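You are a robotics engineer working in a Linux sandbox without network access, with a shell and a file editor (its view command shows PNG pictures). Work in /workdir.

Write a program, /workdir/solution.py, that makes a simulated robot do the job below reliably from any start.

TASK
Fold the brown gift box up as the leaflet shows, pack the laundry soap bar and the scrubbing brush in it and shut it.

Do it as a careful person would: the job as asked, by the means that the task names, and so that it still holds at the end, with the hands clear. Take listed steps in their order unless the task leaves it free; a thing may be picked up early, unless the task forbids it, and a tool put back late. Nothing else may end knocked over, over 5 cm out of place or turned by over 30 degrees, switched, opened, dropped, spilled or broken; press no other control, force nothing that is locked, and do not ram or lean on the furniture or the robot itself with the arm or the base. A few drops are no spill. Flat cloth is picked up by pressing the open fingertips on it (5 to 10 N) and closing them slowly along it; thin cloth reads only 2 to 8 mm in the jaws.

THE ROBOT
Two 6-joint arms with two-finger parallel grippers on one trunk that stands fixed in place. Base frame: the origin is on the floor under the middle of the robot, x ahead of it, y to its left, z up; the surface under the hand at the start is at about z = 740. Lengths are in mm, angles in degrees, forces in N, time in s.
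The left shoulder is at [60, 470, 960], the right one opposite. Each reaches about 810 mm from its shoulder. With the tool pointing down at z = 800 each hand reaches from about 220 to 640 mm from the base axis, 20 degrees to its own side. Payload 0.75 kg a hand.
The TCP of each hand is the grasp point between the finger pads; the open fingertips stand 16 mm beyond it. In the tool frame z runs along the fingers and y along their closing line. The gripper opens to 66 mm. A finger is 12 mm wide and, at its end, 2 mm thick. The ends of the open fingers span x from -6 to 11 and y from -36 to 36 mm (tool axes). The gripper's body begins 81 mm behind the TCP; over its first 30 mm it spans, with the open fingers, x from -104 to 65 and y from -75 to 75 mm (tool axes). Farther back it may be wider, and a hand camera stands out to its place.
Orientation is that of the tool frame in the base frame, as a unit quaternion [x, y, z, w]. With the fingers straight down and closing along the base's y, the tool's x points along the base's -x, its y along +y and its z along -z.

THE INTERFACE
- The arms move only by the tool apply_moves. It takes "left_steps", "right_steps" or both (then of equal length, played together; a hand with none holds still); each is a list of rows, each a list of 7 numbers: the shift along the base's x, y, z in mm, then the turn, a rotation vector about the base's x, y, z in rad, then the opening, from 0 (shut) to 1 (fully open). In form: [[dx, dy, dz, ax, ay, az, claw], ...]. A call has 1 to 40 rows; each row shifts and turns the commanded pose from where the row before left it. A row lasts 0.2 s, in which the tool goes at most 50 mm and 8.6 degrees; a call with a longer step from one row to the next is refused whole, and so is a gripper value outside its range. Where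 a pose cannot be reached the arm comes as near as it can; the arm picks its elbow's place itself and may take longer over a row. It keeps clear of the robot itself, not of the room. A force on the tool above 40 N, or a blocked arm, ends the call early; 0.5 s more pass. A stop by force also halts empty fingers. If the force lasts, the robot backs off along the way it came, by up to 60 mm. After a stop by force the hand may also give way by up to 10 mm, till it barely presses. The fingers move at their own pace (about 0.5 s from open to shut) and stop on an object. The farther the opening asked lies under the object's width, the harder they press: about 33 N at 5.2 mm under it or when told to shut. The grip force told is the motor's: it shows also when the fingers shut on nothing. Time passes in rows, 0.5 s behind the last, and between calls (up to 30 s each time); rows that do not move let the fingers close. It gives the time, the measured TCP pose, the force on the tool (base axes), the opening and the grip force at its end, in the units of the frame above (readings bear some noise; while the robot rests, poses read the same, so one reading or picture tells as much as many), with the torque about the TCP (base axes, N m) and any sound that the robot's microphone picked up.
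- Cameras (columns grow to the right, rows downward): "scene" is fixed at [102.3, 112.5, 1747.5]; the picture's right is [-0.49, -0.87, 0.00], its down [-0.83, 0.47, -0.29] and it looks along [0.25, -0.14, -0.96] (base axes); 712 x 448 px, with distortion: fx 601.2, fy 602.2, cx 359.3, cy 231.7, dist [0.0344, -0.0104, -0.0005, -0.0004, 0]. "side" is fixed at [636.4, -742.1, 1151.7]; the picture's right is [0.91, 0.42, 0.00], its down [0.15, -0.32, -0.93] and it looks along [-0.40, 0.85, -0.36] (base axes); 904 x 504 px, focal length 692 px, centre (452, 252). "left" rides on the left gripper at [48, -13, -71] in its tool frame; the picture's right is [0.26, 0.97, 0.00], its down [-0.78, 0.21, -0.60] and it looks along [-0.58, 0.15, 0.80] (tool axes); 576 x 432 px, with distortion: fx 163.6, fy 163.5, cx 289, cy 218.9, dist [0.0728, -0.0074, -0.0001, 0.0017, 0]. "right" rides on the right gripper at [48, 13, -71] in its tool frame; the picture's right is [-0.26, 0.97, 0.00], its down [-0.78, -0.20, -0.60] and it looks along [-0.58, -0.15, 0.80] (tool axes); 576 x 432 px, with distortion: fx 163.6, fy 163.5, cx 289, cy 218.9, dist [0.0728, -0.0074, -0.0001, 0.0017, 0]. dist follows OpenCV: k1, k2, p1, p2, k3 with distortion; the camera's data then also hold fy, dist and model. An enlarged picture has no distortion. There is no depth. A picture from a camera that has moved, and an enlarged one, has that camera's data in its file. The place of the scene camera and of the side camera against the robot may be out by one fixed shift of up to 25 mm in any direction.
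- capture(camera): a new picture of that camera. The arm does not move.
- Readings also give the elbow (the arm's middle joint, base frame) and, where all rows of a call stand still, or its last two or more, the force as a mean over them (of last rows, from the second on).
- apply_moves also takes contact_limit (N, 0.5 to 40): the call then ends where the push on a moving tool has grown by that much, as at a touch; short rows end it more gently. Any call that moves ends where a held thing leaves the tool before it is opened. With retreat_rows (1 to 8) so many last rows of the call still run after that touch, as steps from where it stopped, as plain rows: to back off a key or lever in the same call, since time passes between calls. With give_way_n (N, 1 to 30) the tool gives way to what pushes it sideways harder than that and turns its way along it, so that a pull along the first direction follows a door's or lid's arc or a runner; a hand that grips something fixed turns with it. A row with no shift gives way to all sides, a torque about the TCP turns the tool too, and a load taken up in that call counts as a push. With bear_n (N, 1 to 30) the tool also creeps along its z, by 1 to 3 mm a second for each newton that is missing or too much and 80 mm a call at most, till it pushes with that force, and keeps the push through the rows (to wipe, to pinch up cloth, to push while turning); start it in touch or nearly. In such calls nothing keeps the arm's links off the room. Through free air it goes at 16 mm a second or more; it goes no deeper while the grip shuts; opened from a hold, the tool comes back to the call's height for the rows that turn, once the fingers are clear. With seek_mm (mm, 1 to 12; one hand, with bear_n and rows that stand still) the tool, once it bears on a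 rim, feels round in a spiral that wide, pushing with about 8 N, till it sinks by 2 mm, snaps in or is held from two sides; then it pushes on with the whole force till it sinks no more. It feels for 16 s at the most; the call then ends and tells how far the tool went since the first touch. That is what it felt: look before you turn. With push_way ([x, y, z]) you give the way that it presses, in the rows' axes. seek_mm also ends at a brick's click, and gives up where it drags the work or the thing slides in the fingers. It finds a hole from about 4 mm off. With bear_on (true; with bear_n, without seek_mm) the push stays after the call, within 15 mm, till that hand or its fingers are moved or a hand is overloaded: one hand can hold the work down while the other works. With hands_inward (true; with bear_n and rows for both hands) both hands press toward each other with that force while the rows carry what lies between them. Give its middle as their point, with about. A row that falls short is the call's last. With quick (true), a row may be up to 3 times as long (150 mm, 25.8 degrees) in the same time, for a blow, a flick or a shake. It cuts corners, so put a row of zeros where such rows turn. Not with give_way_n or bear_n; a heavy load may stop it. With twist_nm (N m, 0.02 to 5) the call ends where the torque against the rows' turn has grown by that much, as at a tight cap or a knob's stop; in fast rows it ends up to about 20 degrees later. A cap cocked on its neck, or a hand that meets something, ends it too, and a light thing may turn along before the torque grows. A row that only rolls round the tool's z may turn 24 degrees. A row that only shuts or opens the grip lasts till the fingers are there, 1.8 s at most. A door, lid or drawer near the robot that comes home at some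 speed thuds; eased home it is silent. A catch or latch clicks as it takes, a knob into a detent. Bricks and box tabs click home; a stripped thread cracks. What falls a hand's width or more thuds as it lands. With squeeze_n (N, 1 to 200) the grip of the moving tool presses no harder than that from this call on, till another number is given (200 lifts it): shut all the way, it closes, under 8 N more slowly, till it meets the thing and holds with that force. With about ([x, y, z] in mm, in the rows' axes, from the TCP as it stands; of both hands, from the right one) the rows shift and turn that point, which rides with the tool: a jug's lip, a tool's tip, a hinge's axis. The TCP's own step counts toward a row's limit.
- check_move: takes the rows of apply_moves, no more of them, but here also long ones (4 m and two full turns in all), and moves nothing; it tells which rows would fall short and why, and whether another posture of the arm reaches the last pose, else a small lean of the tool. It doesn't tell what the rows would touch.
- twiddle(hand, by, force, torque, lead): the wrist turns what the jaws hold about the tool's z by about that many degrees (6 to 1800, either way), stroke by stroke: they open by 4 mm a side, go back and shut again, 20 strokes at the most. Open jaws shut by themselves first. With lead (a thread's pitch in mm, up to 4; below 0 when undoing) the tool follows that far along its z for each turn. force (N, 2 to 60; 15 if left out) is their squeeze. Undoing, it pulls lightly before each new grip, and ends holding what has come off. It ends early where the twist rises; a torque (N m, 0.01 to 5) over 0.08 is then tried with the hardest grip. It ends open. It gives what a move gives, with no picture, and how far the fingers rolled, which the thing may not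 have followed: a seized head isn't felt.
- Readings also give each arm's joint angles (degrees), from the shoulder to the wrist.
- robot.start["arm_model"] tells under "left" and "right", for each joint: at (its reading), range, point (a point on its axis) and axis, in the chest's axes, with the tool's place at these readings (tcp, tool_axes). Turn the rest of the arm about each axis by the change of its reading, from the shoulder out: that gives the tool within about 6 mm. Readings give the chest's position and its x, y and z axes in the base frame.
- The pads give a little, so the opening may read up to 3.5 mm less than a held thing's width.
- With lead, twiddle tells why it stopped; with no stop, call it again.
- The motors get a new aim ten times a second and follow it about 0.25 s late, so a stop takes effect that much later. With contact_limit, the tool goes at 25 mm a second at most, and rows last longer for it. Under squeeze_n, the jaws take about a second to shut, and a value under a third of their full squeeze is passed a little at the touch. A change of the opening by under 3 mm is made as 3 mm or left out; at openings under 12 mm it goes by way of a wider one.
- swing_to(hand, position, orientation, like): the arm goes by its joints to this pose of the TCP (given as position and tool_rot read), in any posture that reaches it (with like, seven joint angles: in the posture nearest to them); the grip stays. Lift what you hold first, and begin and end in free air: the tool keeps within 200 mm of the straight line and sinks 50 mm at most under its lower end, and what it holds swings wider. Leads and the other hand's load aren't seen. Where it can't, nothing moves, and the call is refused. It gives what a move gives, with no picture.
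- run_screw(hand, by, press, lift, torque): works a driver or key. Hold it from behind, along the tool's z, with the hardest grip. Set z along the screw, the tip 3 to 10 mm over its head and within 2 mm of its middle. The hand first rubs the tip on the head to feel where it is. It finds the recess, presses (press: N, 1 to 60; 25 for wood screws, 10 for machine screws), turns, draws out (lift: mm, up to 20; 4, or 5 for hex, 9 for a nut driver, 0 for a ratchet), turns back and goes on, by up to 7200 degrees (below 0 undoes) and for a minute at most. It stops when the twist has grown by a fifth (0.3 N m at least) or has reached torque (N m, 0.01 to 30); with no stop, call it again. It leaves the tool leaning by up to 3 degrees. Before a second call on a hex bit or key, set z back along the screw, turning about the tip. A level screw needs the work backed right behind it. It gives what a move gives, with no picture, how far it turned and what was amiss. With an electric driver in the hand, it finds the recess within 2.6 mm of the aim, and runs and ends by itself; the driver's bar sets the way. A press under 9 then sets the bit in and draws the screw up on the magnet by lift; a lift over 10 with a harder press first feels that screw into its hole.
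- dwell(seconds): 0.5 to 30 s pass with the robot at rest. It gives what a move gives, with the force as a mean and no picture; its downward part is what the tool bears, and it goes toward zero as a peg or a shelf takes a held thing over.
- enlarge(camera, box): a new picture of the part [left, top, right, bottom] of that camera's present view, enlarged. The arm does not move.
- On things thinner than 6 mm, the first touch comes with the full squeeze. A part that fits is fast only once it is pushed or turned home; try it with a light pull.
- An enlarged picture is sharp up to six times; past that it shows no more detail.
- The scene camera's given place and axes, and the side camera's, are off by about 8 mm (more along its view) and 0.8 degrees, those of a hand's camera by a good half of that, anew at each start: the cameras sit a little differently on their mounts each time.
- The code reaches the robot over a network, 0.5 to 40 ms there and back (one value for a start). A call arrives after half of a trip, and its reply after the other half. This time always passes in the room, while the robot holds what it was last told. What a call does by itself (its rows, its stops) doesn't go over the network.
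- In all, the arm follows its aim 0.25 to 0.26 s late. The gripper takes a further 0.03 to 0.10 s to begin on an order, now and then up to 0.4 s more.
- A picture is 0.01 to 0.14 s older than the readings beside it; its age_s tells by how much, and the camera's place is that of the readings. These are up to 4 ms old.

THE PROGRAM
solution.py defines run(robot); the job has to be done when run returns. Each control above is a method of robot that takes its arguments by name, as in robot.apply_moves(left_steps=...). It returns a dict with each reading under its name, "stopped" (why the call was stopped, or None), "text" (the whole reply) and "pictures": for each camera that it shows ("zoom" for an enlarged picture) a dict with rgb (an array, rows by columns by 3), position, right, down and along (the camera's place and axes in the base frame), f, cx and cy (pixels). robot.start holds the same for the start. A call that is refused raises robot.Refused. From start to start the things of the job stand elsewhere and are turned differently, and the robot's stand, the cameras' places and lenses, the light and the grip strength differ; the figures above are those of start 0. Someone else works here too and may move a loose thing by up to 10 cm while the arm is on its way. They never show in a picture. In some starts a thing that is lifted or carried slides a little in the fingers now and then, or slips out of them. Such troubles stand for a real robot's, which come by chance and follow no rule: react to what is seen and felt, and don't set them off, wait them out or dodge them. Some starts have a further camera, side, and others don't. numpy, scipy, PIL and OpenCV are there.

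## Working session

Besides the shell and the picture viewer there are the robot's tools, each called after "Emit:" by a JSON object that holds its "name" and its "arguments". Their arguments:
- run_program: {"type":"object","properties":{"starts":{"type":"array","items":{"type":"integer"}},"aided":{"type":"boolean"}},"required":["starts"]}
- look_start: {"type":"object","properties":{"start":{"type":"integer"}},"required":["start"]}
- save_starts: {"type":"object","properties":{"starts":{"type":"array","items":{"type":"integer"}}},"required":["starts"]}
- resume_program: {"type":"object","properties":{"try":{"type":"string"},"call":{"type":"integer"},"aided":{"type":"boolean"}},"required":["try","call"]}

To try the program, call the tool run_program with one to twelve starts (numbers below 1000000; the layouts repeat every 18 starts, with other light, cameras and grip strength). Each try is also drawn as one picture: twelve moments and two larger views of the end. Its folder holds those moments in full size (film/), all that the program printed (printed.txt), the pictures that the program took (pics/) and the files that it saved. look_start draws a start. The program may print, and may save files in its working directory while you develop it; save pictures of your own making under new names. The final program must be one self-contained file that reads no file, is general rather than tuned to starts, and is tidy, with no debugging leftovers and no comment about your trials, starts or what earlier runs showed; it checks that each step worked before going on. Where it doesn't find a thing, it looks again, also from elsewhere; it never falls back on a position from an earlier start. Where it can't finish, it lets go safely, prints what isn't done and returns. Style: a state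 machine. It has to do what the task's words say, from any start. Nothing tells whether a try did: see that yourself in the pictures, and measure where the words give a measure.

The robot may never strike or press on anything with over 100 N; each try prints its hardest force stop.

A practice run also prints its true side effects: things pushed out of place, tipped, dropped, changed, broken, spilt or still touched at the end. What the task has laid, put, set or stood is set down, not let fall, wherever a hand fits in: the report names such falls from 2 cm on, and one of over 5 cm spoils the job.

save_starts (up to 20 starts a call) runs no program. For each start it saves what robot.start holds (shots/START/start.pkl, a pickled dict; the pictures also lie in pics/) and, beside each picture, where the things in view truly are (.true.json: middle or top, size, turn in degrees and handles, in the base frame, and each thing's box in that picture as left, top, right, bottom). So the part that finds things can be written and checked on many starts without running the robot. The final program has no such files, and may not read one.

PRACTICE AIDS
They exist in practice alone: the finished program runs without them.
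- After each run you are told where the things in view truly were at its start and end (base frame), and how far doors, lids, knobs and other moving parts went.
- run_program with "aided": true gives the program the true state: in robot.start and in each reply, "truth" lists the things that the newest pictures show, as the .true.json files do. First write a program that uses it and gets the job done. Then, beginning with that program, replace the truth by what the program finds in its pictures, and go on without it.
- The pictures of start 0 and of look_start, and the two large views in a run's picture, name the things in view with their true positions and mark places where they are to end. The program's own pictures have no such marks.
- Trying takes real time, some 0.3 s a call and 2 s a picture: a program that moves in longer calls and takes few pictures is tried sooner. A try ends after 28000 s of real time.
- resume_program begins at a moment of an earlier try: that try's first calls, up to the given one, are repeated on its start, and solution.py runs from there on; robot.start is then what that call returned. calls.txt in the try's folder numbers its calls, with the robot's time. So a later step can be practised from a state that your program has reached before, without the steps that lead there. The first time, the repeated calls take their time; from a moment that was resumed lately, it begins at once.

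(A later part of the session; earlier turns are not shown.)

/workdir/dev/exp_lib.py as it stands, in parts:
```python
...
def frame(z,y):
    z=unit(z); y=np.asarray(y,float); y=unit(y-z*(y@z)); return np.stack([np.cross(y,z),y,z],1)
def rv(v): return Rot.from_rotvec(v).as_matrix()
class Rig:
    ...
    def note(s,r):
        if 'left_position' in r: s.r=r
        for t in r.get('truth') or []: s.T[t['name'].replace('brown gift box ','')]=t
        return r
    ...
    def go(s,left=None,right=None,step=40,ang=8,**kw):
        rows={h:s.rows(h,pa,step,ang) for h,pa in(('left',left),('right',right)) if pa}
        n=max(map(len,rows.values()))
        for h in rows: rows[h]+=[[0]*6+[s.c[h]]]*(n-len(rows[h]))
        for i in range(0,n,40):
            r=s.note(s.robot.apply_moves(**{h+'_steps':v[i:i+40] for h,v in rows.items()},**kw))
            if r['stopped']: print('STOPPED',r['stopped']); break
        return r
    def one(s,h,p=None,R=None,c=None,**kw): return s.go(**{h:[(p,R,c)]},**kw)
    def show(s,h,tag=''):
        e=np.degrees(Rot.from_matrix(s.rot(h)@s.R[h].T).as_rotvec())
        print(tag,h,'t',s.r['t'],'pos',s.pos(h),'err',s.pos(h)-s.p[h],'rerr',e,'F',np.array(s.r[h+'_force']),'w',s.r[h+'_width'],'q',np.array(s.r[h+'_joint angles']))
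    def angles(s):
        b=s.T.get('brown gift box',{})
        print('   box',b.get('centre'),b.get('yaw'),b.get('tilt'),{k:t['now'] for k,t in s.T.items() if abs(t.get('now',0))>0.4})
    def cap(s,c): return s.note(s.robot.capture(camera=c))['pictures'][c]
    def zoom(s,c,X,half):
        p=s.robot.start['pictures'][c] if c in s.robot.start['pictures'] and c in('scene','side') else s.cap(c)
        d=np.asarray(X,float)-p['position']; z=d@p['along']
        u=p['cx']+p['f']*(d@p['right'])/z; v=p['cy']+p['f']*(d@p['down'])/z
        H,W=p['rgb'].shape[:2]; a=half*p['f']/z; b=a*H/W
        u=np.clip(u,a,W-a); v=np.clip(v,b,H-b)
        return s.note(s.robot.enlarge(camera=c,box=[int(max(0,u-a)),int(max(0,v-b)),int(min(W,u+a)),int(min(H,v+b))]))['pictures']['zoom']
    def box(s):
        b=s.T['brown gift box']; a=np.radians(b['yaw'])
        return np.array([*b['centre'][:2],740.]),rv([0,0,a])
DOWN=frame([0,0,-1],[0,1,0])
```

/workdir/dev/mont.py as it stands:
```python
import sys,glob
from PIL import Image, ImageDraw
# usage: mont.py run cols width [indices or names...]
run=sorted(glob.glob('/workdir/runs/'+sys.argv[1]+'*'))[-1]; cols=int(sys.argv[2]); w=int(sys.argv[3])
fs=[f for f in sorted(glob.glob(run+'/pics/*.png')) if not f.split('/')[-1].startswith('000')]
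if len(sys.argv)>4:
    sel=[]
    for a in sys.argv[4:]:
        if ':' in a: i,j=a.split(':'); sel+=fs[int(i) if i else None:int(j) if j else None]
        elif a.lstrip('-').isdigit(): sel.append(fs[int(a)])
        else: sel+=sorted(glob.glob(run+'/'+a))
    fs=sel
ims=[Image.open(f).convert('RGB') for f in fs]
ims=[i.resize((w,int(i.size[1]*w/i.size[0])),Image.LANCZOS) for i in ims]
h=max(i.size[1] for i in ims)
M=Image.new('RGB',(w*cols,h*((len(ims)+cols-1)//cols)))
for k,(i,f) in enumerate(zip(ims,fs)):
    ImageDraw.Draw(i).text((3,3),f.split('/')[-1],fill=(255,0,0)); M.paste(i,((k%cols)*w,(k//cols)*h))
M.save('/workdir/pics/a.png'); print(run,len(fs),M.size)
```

Emit:
{"name": "run_program", "arguments": {"starts": [12], "aided": true}}

```text
start 12: the program ran to its end; ended at 10 s after 14 calls; force stops 0; side effects: gift box is still touched; picture: runs/004_start12/film.png
truly, at the start (base frame, mm): brown gift box middle [440.0, 101.0, 741.0], turned -1.0 degrees; laundry soap bar middle [421.0, -251.0, 754.0], turned -123.0 degrees; brown gift box inside top [440.0, 103.0, 743.0], turned -1.0 degrees; scrubbing brush middle [598.0, -252.0, 755.0], turned 65.0 degrees; brown gift box inner wall middle [437.0, -67.0, 741.0], turned to -0.0 degrees (shut 90.0, open 0.0); brown gift box left side middle [320.0, 104.0, 741.0], turned to 0.0 degrees (shut 90.0, open 0.0); brown gift box left back ear middle [323.0, 206.0, 741.0], turned to 0.0 degrees (shut 90.0, open 0.0); brown gift box wall top middle [437.0, -36.0, 741.0], turned to -0.0 degrees (shut 90.0, open 0.0); brown gift box left front ear middle [318.0, 1.0, 741.0], turned to -0.0 degrees (shut 90.0, open 0.0); brown gift box back wall middle [443.0, 207.0, 741.0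], turned to -0.0 degrees (shut 90.0, open 0.0); brown gift box front wall middle [438.0, -4.0, 741.0], turned to -0.0 degrees (shut 90.0, open 0.0); brown gift box left lid wing middle [336.0, 312.0, 741.0], turned to 0.0 degrees (shut 90.0, open 0.0); brown gift box right front ear middle [558.0, -4.0, 741.0], turned to -0.0 degrees (shut 90.0, open 0.0); brown gift box lid middle [445.0, 306.0, 741.0], turned to 0.0 degrees (shut 90.0, open 0.0); brown gift box right side middle [560.0, 99.0, 741.0], turned to -0.0 degrees (shut 90.0, open 0.0); brown gift box right back ear middle [562.0, 201.0, 741.0], turned to 0.0 degrees (shut 90.0, open 0.0)
truly, at the end (base frame, mm): brown gift box middle [441.0, 101.0, 741.0], turned -1.0 degrees; laundry soap bar middle [421.0, -251.0, 754.0], turned -123.0 degrees; brown gift box inside top [441.0, 103.0, 743.0], turned -1.0 degrees; scrubbing brush middle [598.0, -252.0, 755.0], turned 65.0 degrees; brown gift box left side middle [320.0, 103.0, 741.0], turned to 0.0 degrees (shut 90.0, open 0.0); brown gift box left front ear middle [319.0, 1.0, 742.0], turned to 0.0 degrees (shut 90.0, open 0.0); brown gift box left back ear middle [323.0, 206.0, 742.0], turned to 0.0 degrees (shut 90.0, open 0.0); brown gift box front wall middle [439.0, -4.0, 742.0], turned to 0.0 degrees (shut 90.0, open 0.0); brown gift box back wall middle [443.0, 206.0, 741.0], turned to 0.0 degrees (shut 90.0, open 0.0); brown gift box wall top middle [438.0, -36.0, 742.0], turned to -0.0 degrees (shut 90.0, open 0.0); brown gift box inner wall middle [437.0, -68.0, 742.0], turned to -0.0 degrees (shut 90.0, open 0.0); brown gift box left lid wing middle [336.0, 312.0, 741.0], turned to 0.0 degrees (shut 90.0, open 0.0); brown gift box right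 side middle [561.0, 99.0, 742.0], turned to -0.0 degrees (shut 90.0, open 0.0); brown gift box lid middle [445.0, 306.0, 741.0], turned to -0.0 degrees (shut 90.0, open 0.0); brown gift box right front ear middle [559.0, -4.0, 742.0], turned to 0.0 degrees (shut 90.0, open 0.0); brown gift box right back ear middle [563.0, 201.0, 742.0], turned to 0.0 degrees (shut 90.0, open 0.0)
truly, parts that move: brown gift box inner wall turns from 90 (shut) to 0 (open) degrees: -0 at the start, -0 to -0 on the way, -0 at the end; brown gift box left side turns from 90 (shut) to 0 (open) degrees: 0 at the start, 0 to 0 on the way, 0 at the end; brown gift box left back ear turns from 90 (shut) to 0 (open) degrees: 0 at the start, 0 to 0 on the way, 0 at the end; brown gift box wall top turns from 90 (shut) to 0 (open) degrees: -0 at the start, -0 to -0 on the way, -0 at the end; brown gift box left front ear turns from 90 (shut) to 0 (open) degrees: -0 at the start, -0 to -0 on the way, 0 at the end; brown gift box back wall turns from 90 (shut) to 0 (open) degrees: -0 at the start, -0 to -0 on the way, 0 at the end; brown gift box front wall turns from 90 (shut) to 0 (open) degrees: -0 at the start, -0 to -0 on the way, 0 at the end; brown gift box left lid wing turns from 90 (shut) to 0 (open) degrees: 0 at the start, 0 to 0 on the way, 0 at the end
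 left t 3.1 pos [321.9 102.9 864.5] err [ 0.9 -0.2  4.5] rerr [ 0.9 -0.6 -0.1] F [-0.4  0.   1.3] w 66.1 q [ 54.9  26.2   0.   91.2  -1.   62.9 144.2]
 left t 4.6 pos [321.1 103.  791.2] err [ 0.1 -0.1  6.2] rerr [ 0.9 -0.4  0. ] F [ 1.4 -0.8  2.7] w 66.1 q [ 55.   33.8   0.   94.4  -1.1  52.3 144.6]
35 left t 5.4 pos [321.  102.9 780.8] err [-0.  -0.2  5.8] rerr [ 0.9 -0.4 -0.1] F [ 0.7 -2.4  2.4] w 66.1 q [ 55.   35.    0.   94.6  -1.1  50.9 144.6]
30 left t 6.1 pos [321.  102.8 775.6] err [-0.  -0.3  5.6] rerr [ 0.9 -0.6 -0.1] F [ 1.5 -1.6  2.7] w 66.1 q [ 55.   35.6   0.   94.7  -1.1  50.1 144.6]
25 left t 6.8 pos [320.8 102.9 770.8] err [-0.2 -0.2  5.8] rerr [ 0.9 -0.4 -0.1] F [ 1.6 -0.4  2.7] w 66.1 q [ 55.   36.2   0.   94.7  -1.1  49.6 144.6]
20 left t 7.5 pos [321.  102.8 765.6] err [-0.  -0.3  5.6] rerr [ 0.9 -0.4 -0.1] F [ 0.8 -1.4  2.3] w 66.1 q [ 55.   36.8   0.   94.8  -1.1  48.9 144.6]
15 left t 8.3 pos [320.9 103.  760.9] err [-0.1 -0.1  5.9] rerr [ 0.9 -0.6 -0.1] F [-0.2 -1.2  2.6] w 66.1 q [ 55.   37.4   0.   94.8  -1.2  48.2 144.6]
10 left t 9.0 pos [321.5 102.5 759.3] err [ 0.5 -0.6  9.3] rerr [ 0.8 -0.7  0.2] F [-1.1  0.8  8.7] w 65.8 q [ 55.   37.6   0.   94.8  -1.2  47.9 145. ]
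5 left t 9.7 pos [321.9 102.1 759.2] err [ 0.9 -1.  14.2] rerr [ 0.7 -0.7  0.5] F [-5.2  5.4 18.3] w 65.5 q [ 55.   37.6   0.   94.8  -1.3  47.7 145.3]
   box [441.0, 101.0, 741.0] -1.0 0 {}
```

```bash
cd /workdir; python3 dev/mont.py 004 2 600 1:; cat runs/004*/calls.txt | tail -3
```

```text
/workdir/runs/004_start12 4 (1200, 900)
12 9.7 s apply_moves
13 9.7 s enlarge
14 9.7 s capture
```

View /workdir/pics/a.png

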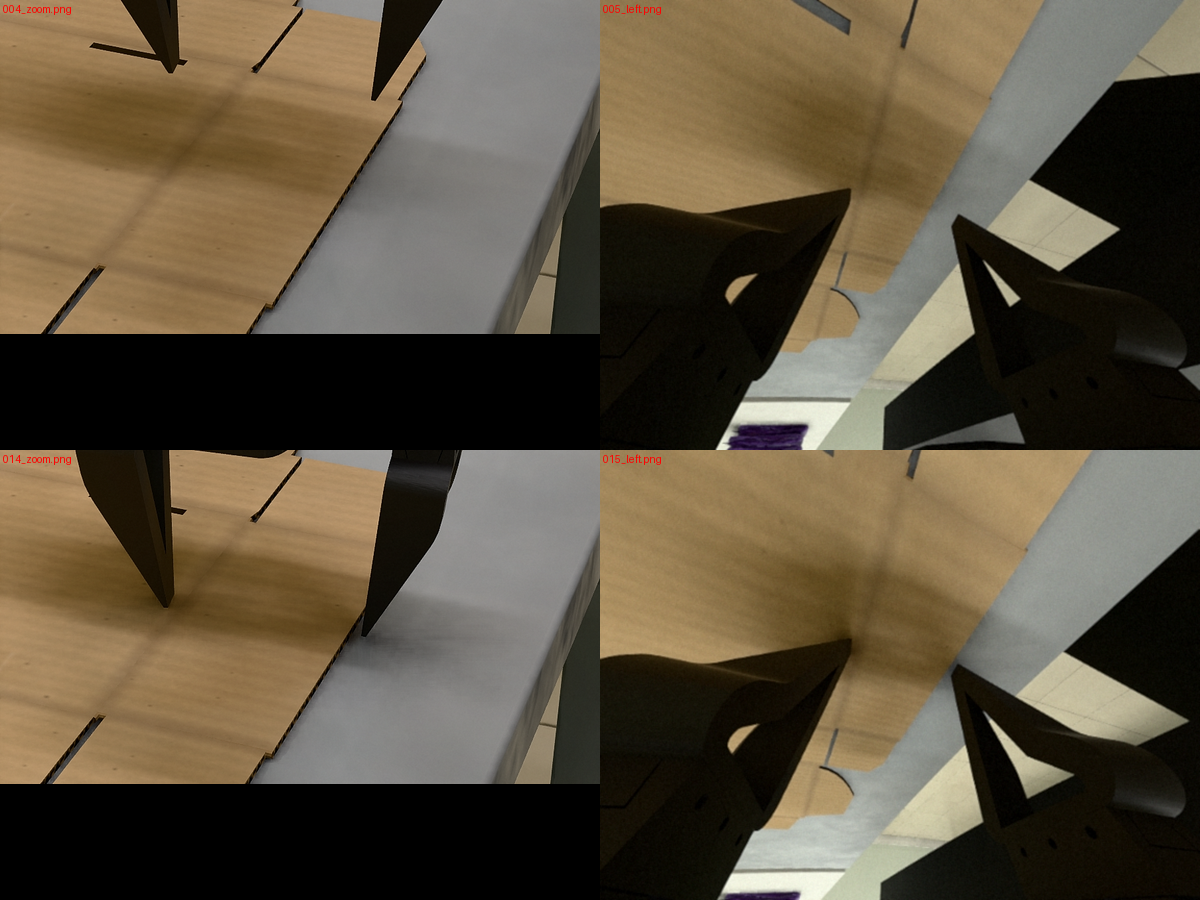

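```bash
cd /workdir; cat > dev/e2.py <<'EOF'
def run(robot):
    g=Rig(robot); h='left'
    O,B=g.box()
    W=lambda *p:O+B@np.array(p,float)
    R0=frame([0,0,-1],B@[-1,0,0])
    def pose(tip,tilt,w):
        R=rv(B@[0,np.radians(tilt),0])@R0
        return (tip+R@[0,w/2,-16],R,w/66)
    g.go(left=[(W(-119,0,120),R0,1)],right=[([350,-470,1030],DOWN,1)])
    g.cap('scene')
    g.go(left=[pose(W(-86,0,25),-4,66)],step=15)
    tip=W(-86,0,-6)
    g.go(left=[pose(tip,-4,66)],step=5); g.show(h)
    g.go(left=[pose(tip,-4,56)]*3); g.show(h,'pinch');print(g.r['left_grasp_force']); g.angles(); g.zoom('side',W(-119,0,20),100)
    for t in (0,5,10,20):
        g.go(left=[pose(tip,t,56)],ang=2); g.show(h,t); g.angles()
    g.zoom('side',W(-119,0,20),100)
    for w in (45,30,15,4):
        g.go(left=[pose(tip,10,w)]*2,ang=2); g.show(h,w); g.angles(); g.zoom('side',W(-119,0,20),100)
EOF
cat dev/exp_lib.py dev/e2.py > solution.py
```

```text
(no output)
```

Emit:
{"name": "run_program", "arguments": {"starts": [12], "aided": true}}

```text
start 12: the program ran to its end; ended at 17 s after 19 calls; force stops 0; side effects: gift box left side is still touched; picture: runs/005_start12/film.png
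truly, at the start (base frame, mm): brown gift box middle [440.0, 101.0, 741.0], turned -1.0 degrees; laundry soap bar middle [421.0, -251.0, 754.0], turned -123.0 degrees; brown gift box inside top [440.0, 103.0, 743.0], turned -1.0 degrees; scrubbing brush middle [598.0, -252.0, 755.0], turned 65.0 degrees; brown gift box inner wall middle [437.0, -67.0, 741.0], turned to -0.0 degrees (shut 90.0, open 0.0); brown gift box left side middle [320.0, 104.0, 741.0], turned to 0.0 degrees (shut 90.0, open 0.0); brown gift box left back ear middle [323.0, 206.0, 741.0], turned to 0.0 degrees (shut 90.0, open 0.0); brown gift box wall top middle [437.0, -36.0, 741.0], turned to -0.0 degrees (shut 90.0, open 0.0); brown gift box left front ear middle [318.0, 1.0, 741.0], turned to -0.0 degrees (shut 90.0, open 0.0); brown gift box back wall middle [443.0, 207.0, 741.0], turned to -0.0 degrees (shut 90.0, open 0.0); brown gift box front wall middle [438.0, -4.0, 741.0], turned to -0.0 degrees (shut 90.0, open 0.0); brown gift box left lid wing middle [336.0, 312.0, 741.0], turned to 0.0 degrees (shut 90.0, open 0.0); brown gift box right front ear middle [558.0, -4.0, 741.0], turned to -0.0 degrees (shut 90.0, open 0.0); brown gift box lid middle [445.0, 306.0, 741.0], turned to 0.0 degrees (shut 90.0, open 0.0); brown gift box right side middle [560.0, 99.0, 741.0], turned to -0.0 degrees (shut 90.0, open 0.0); brown gift box right back ear middle [562.0, 201.0, 741.0], turned to 0.0 degrees (shut 90.0, open 0.0)
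truly, at the end (base frame, mm): brown gift box middle [448.0, 96.0, 741.0], turned 0.0 degrees; laundry soap bar middle [421.0, -251.0, 754.0], turned -123.0 degrees; brown gift box inside top [448.0, 98.0, 743.0], turned 0.0 degrees; scrubbing brush middle [598.0, -252.0, 755.0], turned 65.0 degrees; brown gift box left side middle [328.0, 97.0, 741.0], turned to -0.0 degrees (shut 90.0, open 0.0); brown gift box left front ear middle [327.0, -6.0, 742.0], turned to 0.0 degrees (shut 90.0, open 0.0); brown gift box left back ear middle [328.0, 199.0, 742.0], turned to 0.0 degrees (shut 90.0, open 0.0); brown gift box front wall middle [447.0, -9.0, 742.0], turned to 0.0 degrees (shut 90.0, open 0.0); brown gift box back wall middle [448.0, 201.0, 742.0], turned to 0.0 degrees (shut 90.0, open 0.0); brown gift box wall top middle [447.0, -41.0, 742.0], turned to 0.0 degrees (shut 90.0, open 0.0); brown gift box inner wall middle [447.0, -72.0, 742.0], turned to 0.0 degrees (shut 90.0, open 0.0); brown gift box left lid wing middle [340.0, 305.0, 742.0], turned to 0.0 degrees (shut 90.0, open 0.0); brown gift box right side middle [568.0, 96.0, 742.0], turned to 0.0 degrees (shut 90.0, open 0.0); brown gift box lid middle [449.0, 301.0, 742.0], turned to -0.0 degrees (shut 90.0, open 0.0); brown gift box right front ear middle [567.0, -7.0, 742.0], turned to 0.0 degrees (shut 90.0, open 0.0); brown gift box right back ear middle [568.0, 198.0, 742.0], turned to 0.0 degrees (shut 90.0, open 0.0)
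truly, parts that move: brown gift box inner wall turns from 90 (shut) to 0 (open) degrees: -0 at the start, -0 to -0 on the way, 0 at the end; brown gift box left side turns from 90 (shut) to 0 (open) degrees: 0 at the start, 0 to 0 on the way, -0 at the end; brown gift box left back ear turns from 90 (shut) to 0 (open) degrees: 0 at the start, 0 to 0 on the way, 0 at the end; brown gift box wall top turns from 90 (shut) to 0 (open) degrees: -0 at the start, -0 to -0 on the way, 0 at the end; brown gift box left front ear turns from 90 (shut) to 0 (open) degrees: -0 at the start, -0 to -0 on the way, 0 at the end; brown gift box back wall turns from 90 (shut) to 0 (open) degrees: -0 at the start, -0 to -0 on the way, 0 at the end; brown gift box front wall turns from 90 (shut) to 0 (open) degrees: -0 at the start, -0 to -0 on the way, 0 at the end; brown gift box left lid wing turns from 90 (shut) to 0 (open) degrees: 0 at the start, 0 to 0 on the way, 0 at the end
 left t 6.6 pos [319.9 103.5 758.9] err [-0.1  0.4 11.2] rerr [ 1.  -0.7 -0.1] F [-2.5  2.2 16.2] w 66.1 q [ 56.7  36.5   0.   97.4  -6.3  44.4 149.9]
pinch left t 7.7 pos [315.4 102.1 758.3] err [-9.6 -0.9 10.3] rerr [ 1.3 -0.5 -1.1] F [-9.4  9.2 20.1] w 56.8 q [ 57.2  36.5   0.   97.5  -6.3  44.6 149.4]
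3.0
   box [440.0, 101.0, 741.0] -1.0 0 {}
0 left t 8.7 pos [319.5 101.  758.9] err [-6.5 -2.   8.9] rerr [ 0.9 -1.1 -0.3] F [-7.5  7.2 14.4] w 55.2 q [ 55.5  37.6   0.   94.9  -1.9  47.5 145.4]
   box [443.0, 101.0, 741.0] -1.0 0 {}
5 left t 9.8 pos [321.6 101.1 761.2] err [-5.9 -1.9  8.8] rerr [ 0.8 -0.7 -0. ] F [-7.4  7.8 13.8] w 55.2 q [ 53.4  39.1   0.   91.3   3.6  52.9 140.1]
   box [444.0, 101.0, 742.0] -1.0 0 {}
10 left t 10.9 pos [323.2 101.5 763.5] err [-6.  -1.4  8.9] rerr [ 1.1 -0.8  0.1] F [-7.7  7.3 13.9] w 55.2 q [ 51.6  40.8   0.   87.8   7.6  58.3 136.4]
   box [444.0, 101.0, 742.0] -1.0 0 {}
20 left t 12.4 pos [327.1 102.4 767.5] err [-6.1 -0.5  8.9] rerr [ 1.1 -0.6 -0. ] F [-7.5  8.1 13.1] w 54.9 q [ 48.2  45.2   0.   80.1  14.3  69.5 130.5]
   box [444.0, 101.0, 742.0] -1.0 0 {}
45 left t 14.2 pos [330.   99.  762.5] err [-4.6 -3.8  8.8] rerr [ 0.7 -0.1  0.2] F [-1.8 -0.4 15.2] w 43.7 q [ 50.9  42.    0.   85.7   8.2  59.5 135.4]
   box [447.0, 99.0, 742.0] 0.0 0 {}
30 left t 15.1 pos [333.4  99.6 761.3] err [-8.6 -3.1  8.9] rerr [ 1.  -0.2 -0.1] F [-7.3  6.  15. ] w 28.6 q [ 50.6  42.5   0.   85.1   7.9  59.8 135.1]
   box [446.0, 98.0, 742.0] 0.0 0 {}
15 left t 16.1 pos [339.9  99.5 759.9] err [-9.5 -3.1  8.8] rerr [ 1.   0.1 -0.4] F [-9.   6.2 13.8] w 13.4 q [ 50.   43.4   0.   83.6   7.9  60.6 134.3]
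   box [447.0, 97.0, 742.0] 0.0 0 {}
4 left t 17.0 pos [344.6  98.9 759. ] err [-10.2  -3.6   8.9] rerr [ 0.9 -0.4 -0.5] F [-8.5  7.6 14.2] w 3.9 q [ 49.7  43.9   0.   82.8   7.6  60.6 134.1]
   box [448.0, 96.0, 741.0] 0.0 0 {}
```

```bash
cd /workdir; python3 dev/mont.py 005 3 500 1:
```

```text
/workdir/runs/005_start12 6 (1500, 556)
```

View /workdir/pics/a.png

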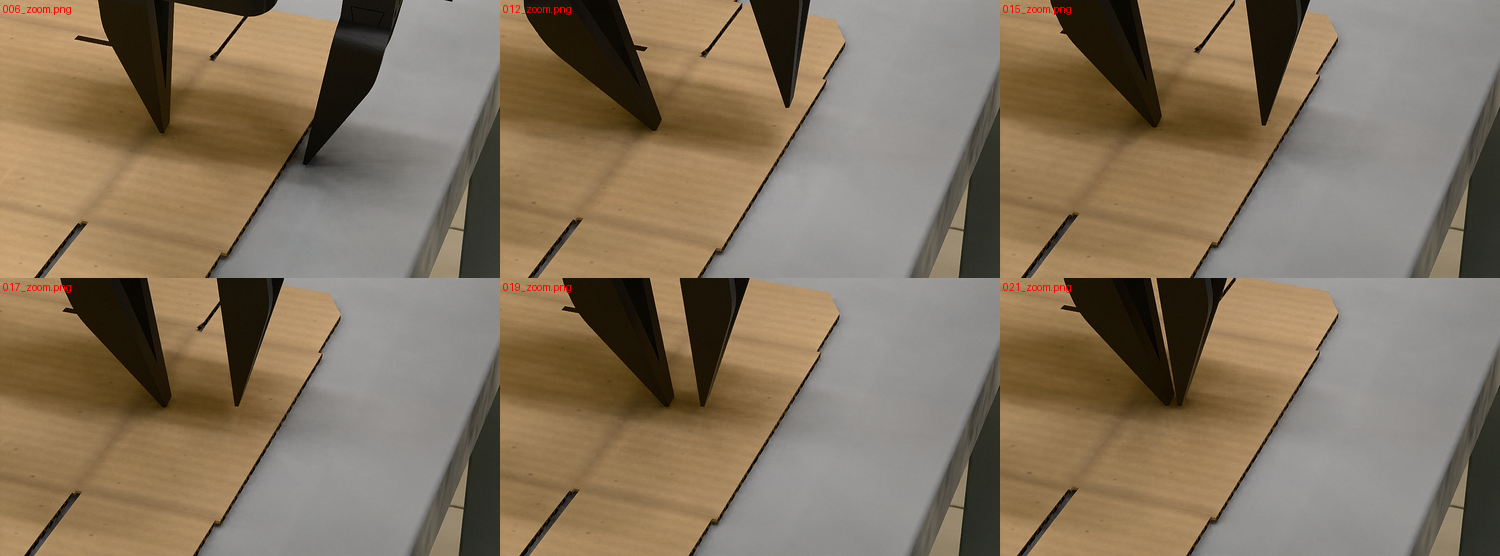

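```bash
cd /workdir; cat > dev/e2.py <<'EOF'
def run(robot):
    g=Rig(robot); h='left'
    O,B=g.box()
    W=lambda *p:O+B@np.array(p,float)
    R0=frame([0,0,-1],B@[-1,0,0])
    def pose(tip,tilt,w,c=None):
        R=rv(B@[0,np.radians(tilt),0])@R0
        return (tip+R@[0,w/2,-16],R,w/66 if c is None else c)
    g.go(left=[(W(-119,0,120),R0,1)],right=[([350,-470,1030],DOWN,1)])
    g.cap('scene')
    g.go(left=[pose(W(-86,0,25),-2,66)],step=15)
    tip=W(-86,0,-7)
    g.go(left=[pose(tip,-2,66)],step=5); g.show(h)
    g.go(left=[pose(tip,-2,62,0.5)]*5,squeeze_n=5); g.show(h,'pinch');print(g.r['left_grasp_force']); g.angles(); g.zoom('side',W(-119,0,20),100)
    for t in (2,6,12,20):
        g.go(left=[pose(tip,t,g.r['left_width'],0.5)],ang=2); g.show(h,t); g.angles()
        if t in(6,20): g.zoom('side',W(-119,0,20),100)
    g.go(left=[pose(tip,10,30,0.4)]*2,ang=2,squeeze_n=12); g.show(h); g.angles(); g.zoom('side',W(-119,0,20),100)
    g.go(left=[pose(tip,10,4,0)]*4,ang=2); g.show(h); g.angles(); g.zoom('side',W(-119,0,20),100)
EOF
cat dev/exp_lib.py dev/e2.py > solution.py
```

```text
(no output)
```

Emit:
{"name": "run_program", "arguments": {"starts": [12], "aided": true}}

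```text
start 12: the program ran to its end; ended at 16 s after 16 calls; force stops 0; side effects: gift box is still touched; picture: runs/006_start12/film.png
truly, at the start (base frame, mm): brown gift box middle [440.0, 101.0, 741.0], turned -1.0 degrees; laundry soap bar middle [421.0, -251.0, 754.0], turned -123.0 degrees; brown gift box inside top [440.0, 103.0, 743.0], turned -1.0 degrees; scrubbing brush middle [598.0, -252.0, 755.0], turned 65.0 degrees; brown gift box inner wall middle [437.0, -67.0, 741.0], turned to -0.0 degrees (shut 90.0, open 0.0); brown gift box left side middle [320.0, 104.0, 741.0], turned to 0.0 degrees (shut 90.0, open 0.0); brown gift box left back ear middle [323.0, 206.0, 741.0], turned to 0.0 degrees (shut 90.0, open 0.0); brown gift box wall top middle [437.0, -36.0, 741.0], turned to -0.0 degrees (shut 90.0, open 0.0); brown gift box left front ear middle [318.0, 1.0, 741.0], turned to -0.0 degrees (shut 90.0, open 0.0); brown gift box back wall middle [443.0, 207.0, 741.0], turned to -0.0 degrees (shut 90.0, open 0.0); brown gift box front wall middle [438.0, -4.0, 741.0], turned to -0.0 degrees (shut 90.0, open 0.0); brown gift box left lid wing middle [336.0, 312.0, 741.0], turned to 0.0 degrees (shut 90.0, open 0.0); brown gift box right front ear middle [558.0, -4.0, 741.0], turned to -0.0 degrees (shut 90.0, open 0.0); brown gift box lid middle [445.0, 306.0, 741.0], turned to 0.0 degrees (shut 90.0, open 0.0); brown gift box right side middle [560.0, 99.0, 741.0], turned to -0.0 degrees (shut 90.0, open 0.0); brown gift box right back ear middle [562.0, 201.0, 741.0], turned to 0.0 degrees (shut 90.0, open 0.0)
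truly, at the end (base frame, mm): brown gift box middle [438.0, 94.0, 741.0], turned -2.0 degrees; laundry soap bar middle [421.0, -251.0, 754.0], turned -123.0 degrees; brown gift box inside top [438.0, 96.0, 743.0], turned -2.0 degrees; scrubbing brush middle [598.0, -252.0, 755.0], turned 65.0 degrees; brown gift box left side middle [318.0, 98.0, 742.0], turned to 0.1 degrees (shut 90.0, open 0.0); brown gift box left back ear middle [321.0, 200.0, 742.0], turned to 0.0 degrees (shut 90.0, open 0.0); brown gift box left front ear middle [316.0, -5.0, 742.0], turned to 0.0 degrees (shut 90.0, open 0.0); brown gift box back wall middle [441.0, 199.0, 742.0], turned to 0.0 degrees (shut 90.0, open 0.0); brown gift box front wall middle [435.0, -11.0, 742.0], turned to 0.0 degrees (shut 90.0, open 0.0); brown gift box wall top middle [435.0, -43.0, 742.0], turned to 0.0 degrees (shut 90.0, open 0.0); brown gift box inner wall middle [434.0, -74.0, 742.0], turned to 0.0 degrees (shut 90.0, open 0.0); brown gift box right side middle [559.0, 91.0, 742.0], turned to 0.0 degrees (shut 90.0, open 0.0); brown gift box left lid wing middle [336.0, 306.0, 742.0], turned to 0.0 degrees (shut 90.0, open 0.0); brown gift box lid middle [444.0, 299.0, 742.0], turned to -0.0 degrees (shut 90.0, open 0.0); brown gift box right back ear middle [561.0, 193.0, 742.0], turned to 0.0 degrees (shut 90.0, open 0.0); brown gift box right front ear middle [555.0, -12.0, 742.0], turned to 0.0 degrees (shut 90.0, open 0.0)
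truly, parts that move: brown gift box inner wall turns from 90 (shut) to 0 (open) degrees: -0 at the start, -0 to -0 on the way, 0 at the end; brown gift box left side turns from 90 (shut) to 0 (open) degrees: 0 at the start, 0 to 8.3 on the way, 0.1 at the end; brown gift box left back ear turns from 90 (shut) to 0 (open) degrees: 0 at the start, 0 to 0 on the way, 0 at the end; brown gift box wall top turns from 90 (shut) to 0 (open) degrees: -0 at the start, -0 to -0 on the way, 0 at the end; brown gift box left front ear turns from 90 (shut) to 0 (open) degrees: -0 at the start, -0 to -0 on the way, 0 at the end; brown gift box back wall turns from 90 (shut) to 0 (open) degrees: -0 at the start, -0 to -0 on the way, 0 at the end; brown gift box front wall turns from 90 (shut) to 0 (open) degrees: -0 at the start, -0 to -0 on the way, 0 at the end; brown gift box left lid wing turns from 90 (shut) to 0 (open) degrees: 0 at the start, 0 to 0 on the way, 0 at the end
 left t 6.7 pos [321.6 103.  758.3] err [ 1.1 -0.1 10.5] rerr [ 0.8 -0.8  0.6] F [-2.2  1.3 12.5] w 65.8 q [ 55.8  37.2   0.   96.1  -3.8  45.8 148. ]
pinch left t 8.2 pos [322.8 102.9 758.1] err [ 0.3 -0.2 10.2] rerr [ 0.7 -1.   0.6] F [-3.3  3.7 12.5] w 61.3 q [ 55.6  37.2   0.   96.   -3.9  45.7 147.9]
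7.0
   box [440.0, 101.0, 741.0] -1.0 0 {}
2 left t 9.2 pos [323.6 103.3 760.1] err [-0.3  0.3 10. ] rerr [ 0.8 -1.4  0.5] F [-5.5  5.9 12.8] w 61.3 q [ 54.2  38.    0.   93.8   0.2  49.2 143.6]
   box [440.0, 101.0, 741.0] -1.0 0 {'left side': 4.0}
6 left t 10.1 pos [324.9 103.9 762. ] err [-0.3  0.9  9.9] rerr [ 0.5 -1.2  0.4] F [-5.5  7.7 13.8] w 61.0 q [ 52.6  39.    0.   91.4   4.3  53.  139.4]
   box [440.0, 101.0, 741.0] -1.0 0 {'left side': 8.3}
12 left t 12.0 pos [330.6 104.6 763.5] err [3.1 1.6 8.5] rerr [ 0.7 -0.9  0.5] F [ 0.1  2.4 11.7] w 48.7 q [ 50.   41.7   0.   86.3   9.2  60.1 134.4]
   box [439.0, 100.0, 741.0] -1.0 0 {}
20 left t 13.3 pos [336.7 105.5 763.6] err [0.1 2.7 7.2] rerr [ 1.1 -1.   0.5] F [-4.7  6.9  9.9] w 32.5 q [ 47.2  46.1   0.   79.1  13.8  69.5 130.3]
   box [435.0, 99.0, 741.0] -2.0 0 {}
 left t 15.0 pos [340.1 101.9 761.1] err [-1.9 -0.8  9.7] rerr [ 1.1 -0.1  0.3] F [-1.7  1.3 16.7] w 25.2 q [ 49.8  43.    0.   84.1   7.8  60.4 134.9]
   box [438.0, 96.0, 741.0] -1.0 0 {}
 left t 16.4 pos [351.5 100.8 758.8] err [-3.3 -1.7  9.7] rerr [ 0.6 -0.8 -0. ] F [-3.3  2.9 14.1] w 0.6 q [ 48.9  44.1   0.   82.3   7.5  60.5 133.9]
   box [438.0, 94.0, 741.0] -2.0 0 {}
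```

```bash
cd /workdir; python3 dev/mont.py 006 3 500 1:
```

```text
/workdir/runs/006_start12 5 (1500, 556)
```

View /workdir/pics/a.png

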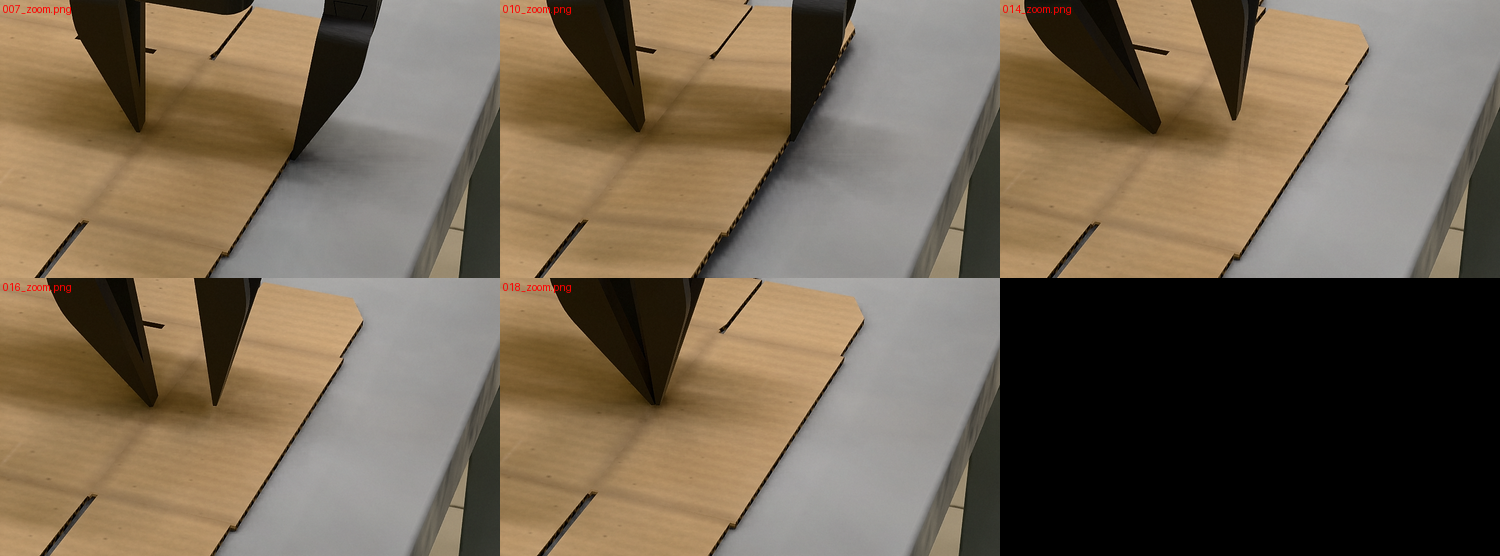

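```bash
cd /workdir; cat > dev/e2.py <<'EOF'
def run(robot):
    g=Rig(robot); h='left'
    g.go(left=[([330,300,900],frame([0,0,-1],[-1,0,0]),1)],right=[([350,-470,1030],DOWN,1)])
    g.cap('scene')
    for sq,press,t0 in ((8,-9,-2.5),(12,-12,-2.5),(18,-15,-2.5)):
        O,B=g.box()
        W=lambda *p:O+B@np.array(p,float)
        R0=frame([0,0,-1],B@[-1,0,0])
        def pose(tip,tilt,w,c=None):
            R=rv(B@[0,np.radians(tilt),0])@R0
            return (tip+R@[0,w/2,-16],R,w/66 if c is None else c)
        g.go(left=[pose(W(-86,0,50),t0,66)],squeeze_n=200)
        g.go(left=[pose(W(-86,0,15),t0,66)],step=15)
        tip=W(-86,0,press)
        g.go(left=[pose(W(-86,0,-4),t0,66)],step=5)
        g.go(left=[pose(W(-86,0,-4),t0,62,0.5)]*5,squeeze_n=3)
        g.go(left=[pose(tip,t0+1,62,0.5)]*3,squeeze_n=sq); print('sq',sq,'grip',g.r['left_grasp_force'],g.r['left_width'],g.r['left_force'])
        out=[]
        for t in (3,7,11,15,20,25,30,35):
            g.go(left=[pose(tip,t,g.r['left_width'],0.5)],ang=2); a=g.T['left side']['now']; out.append((t,a,g.r['left_width'],g.T['brown gift box']['tilt']))
            if g.r['left_width']<50: break
        print(out)
        g.one(h,g.p[h]+[0,0,3],c=1);g.one(h,g.p[h]+[0,0,80]); g.angles()
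EOF
cat dev/exp_lib.py dev/e2.py > solution.py
```

```text
(no output)
```

Emit:
{"name": "run_program", "arguments": {"starts": [12], "aided": true}}

```text
start 12: the program ran to its end; ended at 55 s after 43 calls; force stops 0; side effects: none; picture: runs/007_start12/film.png
truly, at the start (base frame, mm): brown gift box middle [440.0, 101.0, 741.0], turned -1.0 degrees; laundry soap bar middle [421.0, -251.0, 754.0], turned -123.0 degrees; brown gift box inside top [440.0, 103.0, 743.0], turned -1.0 degrees; scrubbing brush middle [598.0, -252.0, 755.0], turned 65.0 degrees; brown gift box inner wall middle [437.0, -67.0, 741.0], turned to -0.0 degrees (shut 90.0, open 0.0); brown gift box left side middle [320.0, 104.0, 741.0], turned to 0.0 degrees (shut 90.0, open 0.0); brown gift box left back ear middle [323.0, 206.0, 741.0], turned to 0.0 degrees (shut 90.0, open 0.0); brown gift box wall top middle [437.0, -36.0, 741.0], turned to -0.0 degrees (shut 90.0, open 0.0); brown gift box left front ear middle [318.0, 1.0, 741.0], turned to -0.0 degrees (shut 90.0, open 0.0); brown gift box back wall middle [443.0, 207.0, 741.0], turned to -0.0 degrees (shut 90.0, open 0.0); brown gift box front wall middle [438.0, -4.0, 741.0], turned to -0.0 degrees (shut 90.0, open 0.0); brown gift box left lid wing middle [336.0, 312.0, 741.0], turned to 0.0 degrees (shut 90.0, open 0.0); brown gift box right front ear middle [558.0, -4.0, 741.0], turned to -0.0 degrees (shut 90.0, open 0.0); brown gift box lid middle [445.0, 306.0, 741.0], turned to 0.0 degrees (shut 90.0, open 0.0); brown gift box right side middle [560.0, 99.0, 741.0], turned to -0.0 degrees (shut 90.0, open 0.0); brown gift box right back ear middle [562.0, 201.0, 741.0], turned to 0.0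 degrees (shut 90.0, open 0.0)
truly, at the end (base frame, mm): brown gift box middle [458.0, 92.0, 742.0], turned 1.0 degrees; laundry soap bar middle [421.0, -251.0, 754.0], turned -123.0 degrees; brown gift box inside top [457.0, 94.0, 743.0], turned 1.0 degrees; scrubbing brush middle [598.0, -252.0, 755.0], turned 65.0 degrees; brown gift box left side middle [339.0, 91.0, 752.0], turned to 22.0 degrees (shut 90.0, open 0.0); brown gift box left back ear middle [339.0, 193.0, 752.0], turned to 0.1 degrees (shut 90.0, open 0.0); brown gift box left front ear middle [341.0, -12.0, 752.0], turned to 0.1 degrees (shut 90.0, open 0.0); brown gift box back wall middle [457.0, 197.0, 742.0], turned to 0.0 degrees (shut 90.0, open 0.0); brown gift box front wall middle [458.0, -13.0, 742.0], turned to 0.1 degrees (shut 90.0, open 0.0); brown gift box wall top middle [459.0, -45.0, 742.0], turned to -0.0 degrees (shut 90.0, open 0.0); brown gift box left lid wing middle [347.0, 300.0, 742.0], turned to 0.0 degrees (shut 90.0, open 0.0); brown gift box inner wall middle [459.0, -77.0, 742.0], turned to -0.0 degrees (shut 90.0, open 0.0); brown gift box lid middle [456.0, 297.0, 742.0], turned to -0.0 degrees (shut 90.0, open 0.0); brown gift box right side middle [578.0, 93.0, 742.0], turned to 0.0 degrees (shut 90.0, open 0.0); brown gift box right back ear middle [577.0, 196.0, 742.0], turned to 0.0 degrees (shut 90.0, open 0.0); brown gift box right front ear middle [578.0, -10.0, 742.0], turned to 0.0 degrees (shut 90.0, open 0.0)
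truly, parts that move: brown gift box inner wall turns from 90 (shut) to 0 (open) degrees: -0 at the start, -0 to -0 on the way, -0 at the end; brown gift box left side turns from 90 (shut) to 0 (open) degrees: 0 at the start, 0 to 51.3 on the way, 22 at the end; brown gift box left back ear turns from 90 (shut) to 0 (open) degrees: 0 at the start, 0 to 0.1 on the way, 0.1 at the end; brown gift box wall top turns from 90 (shut) to 0 (open) degrees: -0 at the start, -0 to -0 on the way, -0 at the end; brown gift box left front ear turns from 90 (shut) to 0 (open) degrees: -0 at the start, -0 to 0.1 on the way, 0.1 at the end; brown gift box back wall turns from 90 (shut) to 0 (open) degrees: -0 at the start, -0 to -0 on the way, 0 at the end; brown gift box front wall turns from 90 (shut) to 0 (open) degrees: -0 at the start, -0 to 0.1 on the way, 0.1 at the end; brown gift box left lid wing turns from 90 (shut) to 0 (open) degrees: 0 at the start, 0 to 0 on the way, 0 at the end
sq 8 grip 7.1 54.6 [-7.2, 9.5, 18.1]
[(3, 5.1, 54.3, 0), (7, 9.1, 54.0, 0), (11, 12.9, 53.8, 0), (15, 0.0, 39.2, 0)]
   box [450.0, 96.0, 742.0] -1.0 0 {}
sq 12 grip 10.4 60.2 [-7.6, 8.7, 25.0]
[(3, 5.5, 59.9, 0), (7, 9.8, 59.6, 0), (11, 14.0, 59.4, 0), (15, 18.5, 59.4, 0), (20, 23.6, 59.1, 0), (25, 28.1, 56.0, 0), (30, 32.7, 55.2, 0), (35, 37.6, 54.6, 0)]
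   box [452.0, 95.0, 742.0] 0.0 0 {'left side': 13.0}
sq 18 grip 16.8 52.4 [-8.0, 10.6, 25.0]
[(3, 18.9, 52.1, 0), (7, 22.4, 52.1, 0), (11, 27.0, 52.1, 0), (15, 31.0, 52.1, 0), (20, 35.8, 52.1, 0), (25, 41.1, 51.8, 0), (30, 46.2, 51.8, 0), (35, 51.3, 51.5, 0)]
   box [458.0, 92.0, 742.0] 1.0 0 {'left side': 22.0}
```

```bash
cd /workdir
cat > dev/e2.py <<'EOF'
def run(robot):
    g=Rig(robot); h='left'
    g.go(left=[([330,300,900],frame([0,0,-1],[-1,0,0]),1)],right=[([350,-470,1030],DOWN,1)])
    g.cap('scene')
    def W(*p):
        O,B=g.box(); return O+B@np.array(p,float)
    def pose(tip,tilt,w,c=None):
        O,B=g.box();R0=frame([0,0,-1],B@[-1,0,0])
        R=rv(B@[0,np.radians(tilt),0])@R0
        return (tip+R@[0,w/2,-16],R,w/66 if c is None else c)
    A=lambda t='':(print(t,g.T['left side']['now'],g.r['left_width'],g.T['brown gift box']['centre'],g.T['brown gift box']['tilt'],g.r['left_force']))
    t0=-2.5
    g.go(left=[pose(W(-86,0,50),t0,66)],squeeze_n=200)
    g.go(left=[pose(W(-86,0,15),t0,66)],step=15)
    tip=W(-86,0,-12)
    g.go(left=[pose(W(-86,0,-4),t0,66)],step=5)
    g.go(left=[pose(W(-86,0,-4),t0,62,0.5)]*5,squeeze_n=3)
    g.go(left=[pose(tip,t0+1,62,0.5)]*3,squeeze_n=13)
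    g.go(left=[pose(tip,35,60,0.5)],ang=4); A('lift')
    tip=W(-86,0,-7)
    g.go(left=[pose(tip,35,66)]*3,squeeze_n=200); A('open')
    g.go(left=[pose(tip,0,66)]); A('down')
    g.go(left=[pose(tip,0,w) for w in (58,50,42,34,26,18,10)]); A('scoop'); g.zoom('side',W(-90,0,30),130)
    g.go(left=[pose(tip,0,66)]*3); A('rest')
    # one-handed overfold
    g.go(left=[pose(W(-70,0,8),0,66),pose(W(-70,0,8),35,66)]);A('pre')
    g.go(left=[pose(W(-30,0,8),40,66),pose(W(-30,0,-7),40,66)]);A('pre2'); g.zoom('side',W(-70,0,30),130)
    tip=W(-30,0,-7)
    for w in (60,52,44,36,28,20,14):
        g.go(left=[pose(tip,40,w)]*2); A(w)
        if w in(36,14): g.zoom('side',W(-70,0,30),130)
        g.go(left=[pose(tip,40,66)]*3); A('   open')
    g.one(h,g.p[h]+[0,0,100]); A('free')
    g.note(robot.dwell(seconds=10)); A('later'); g.zoom('side',W(-70,0,30),130)
EOF
cat dev/exp_lib.py dev/e2.py > solution.py
```

```text
(no output)
```

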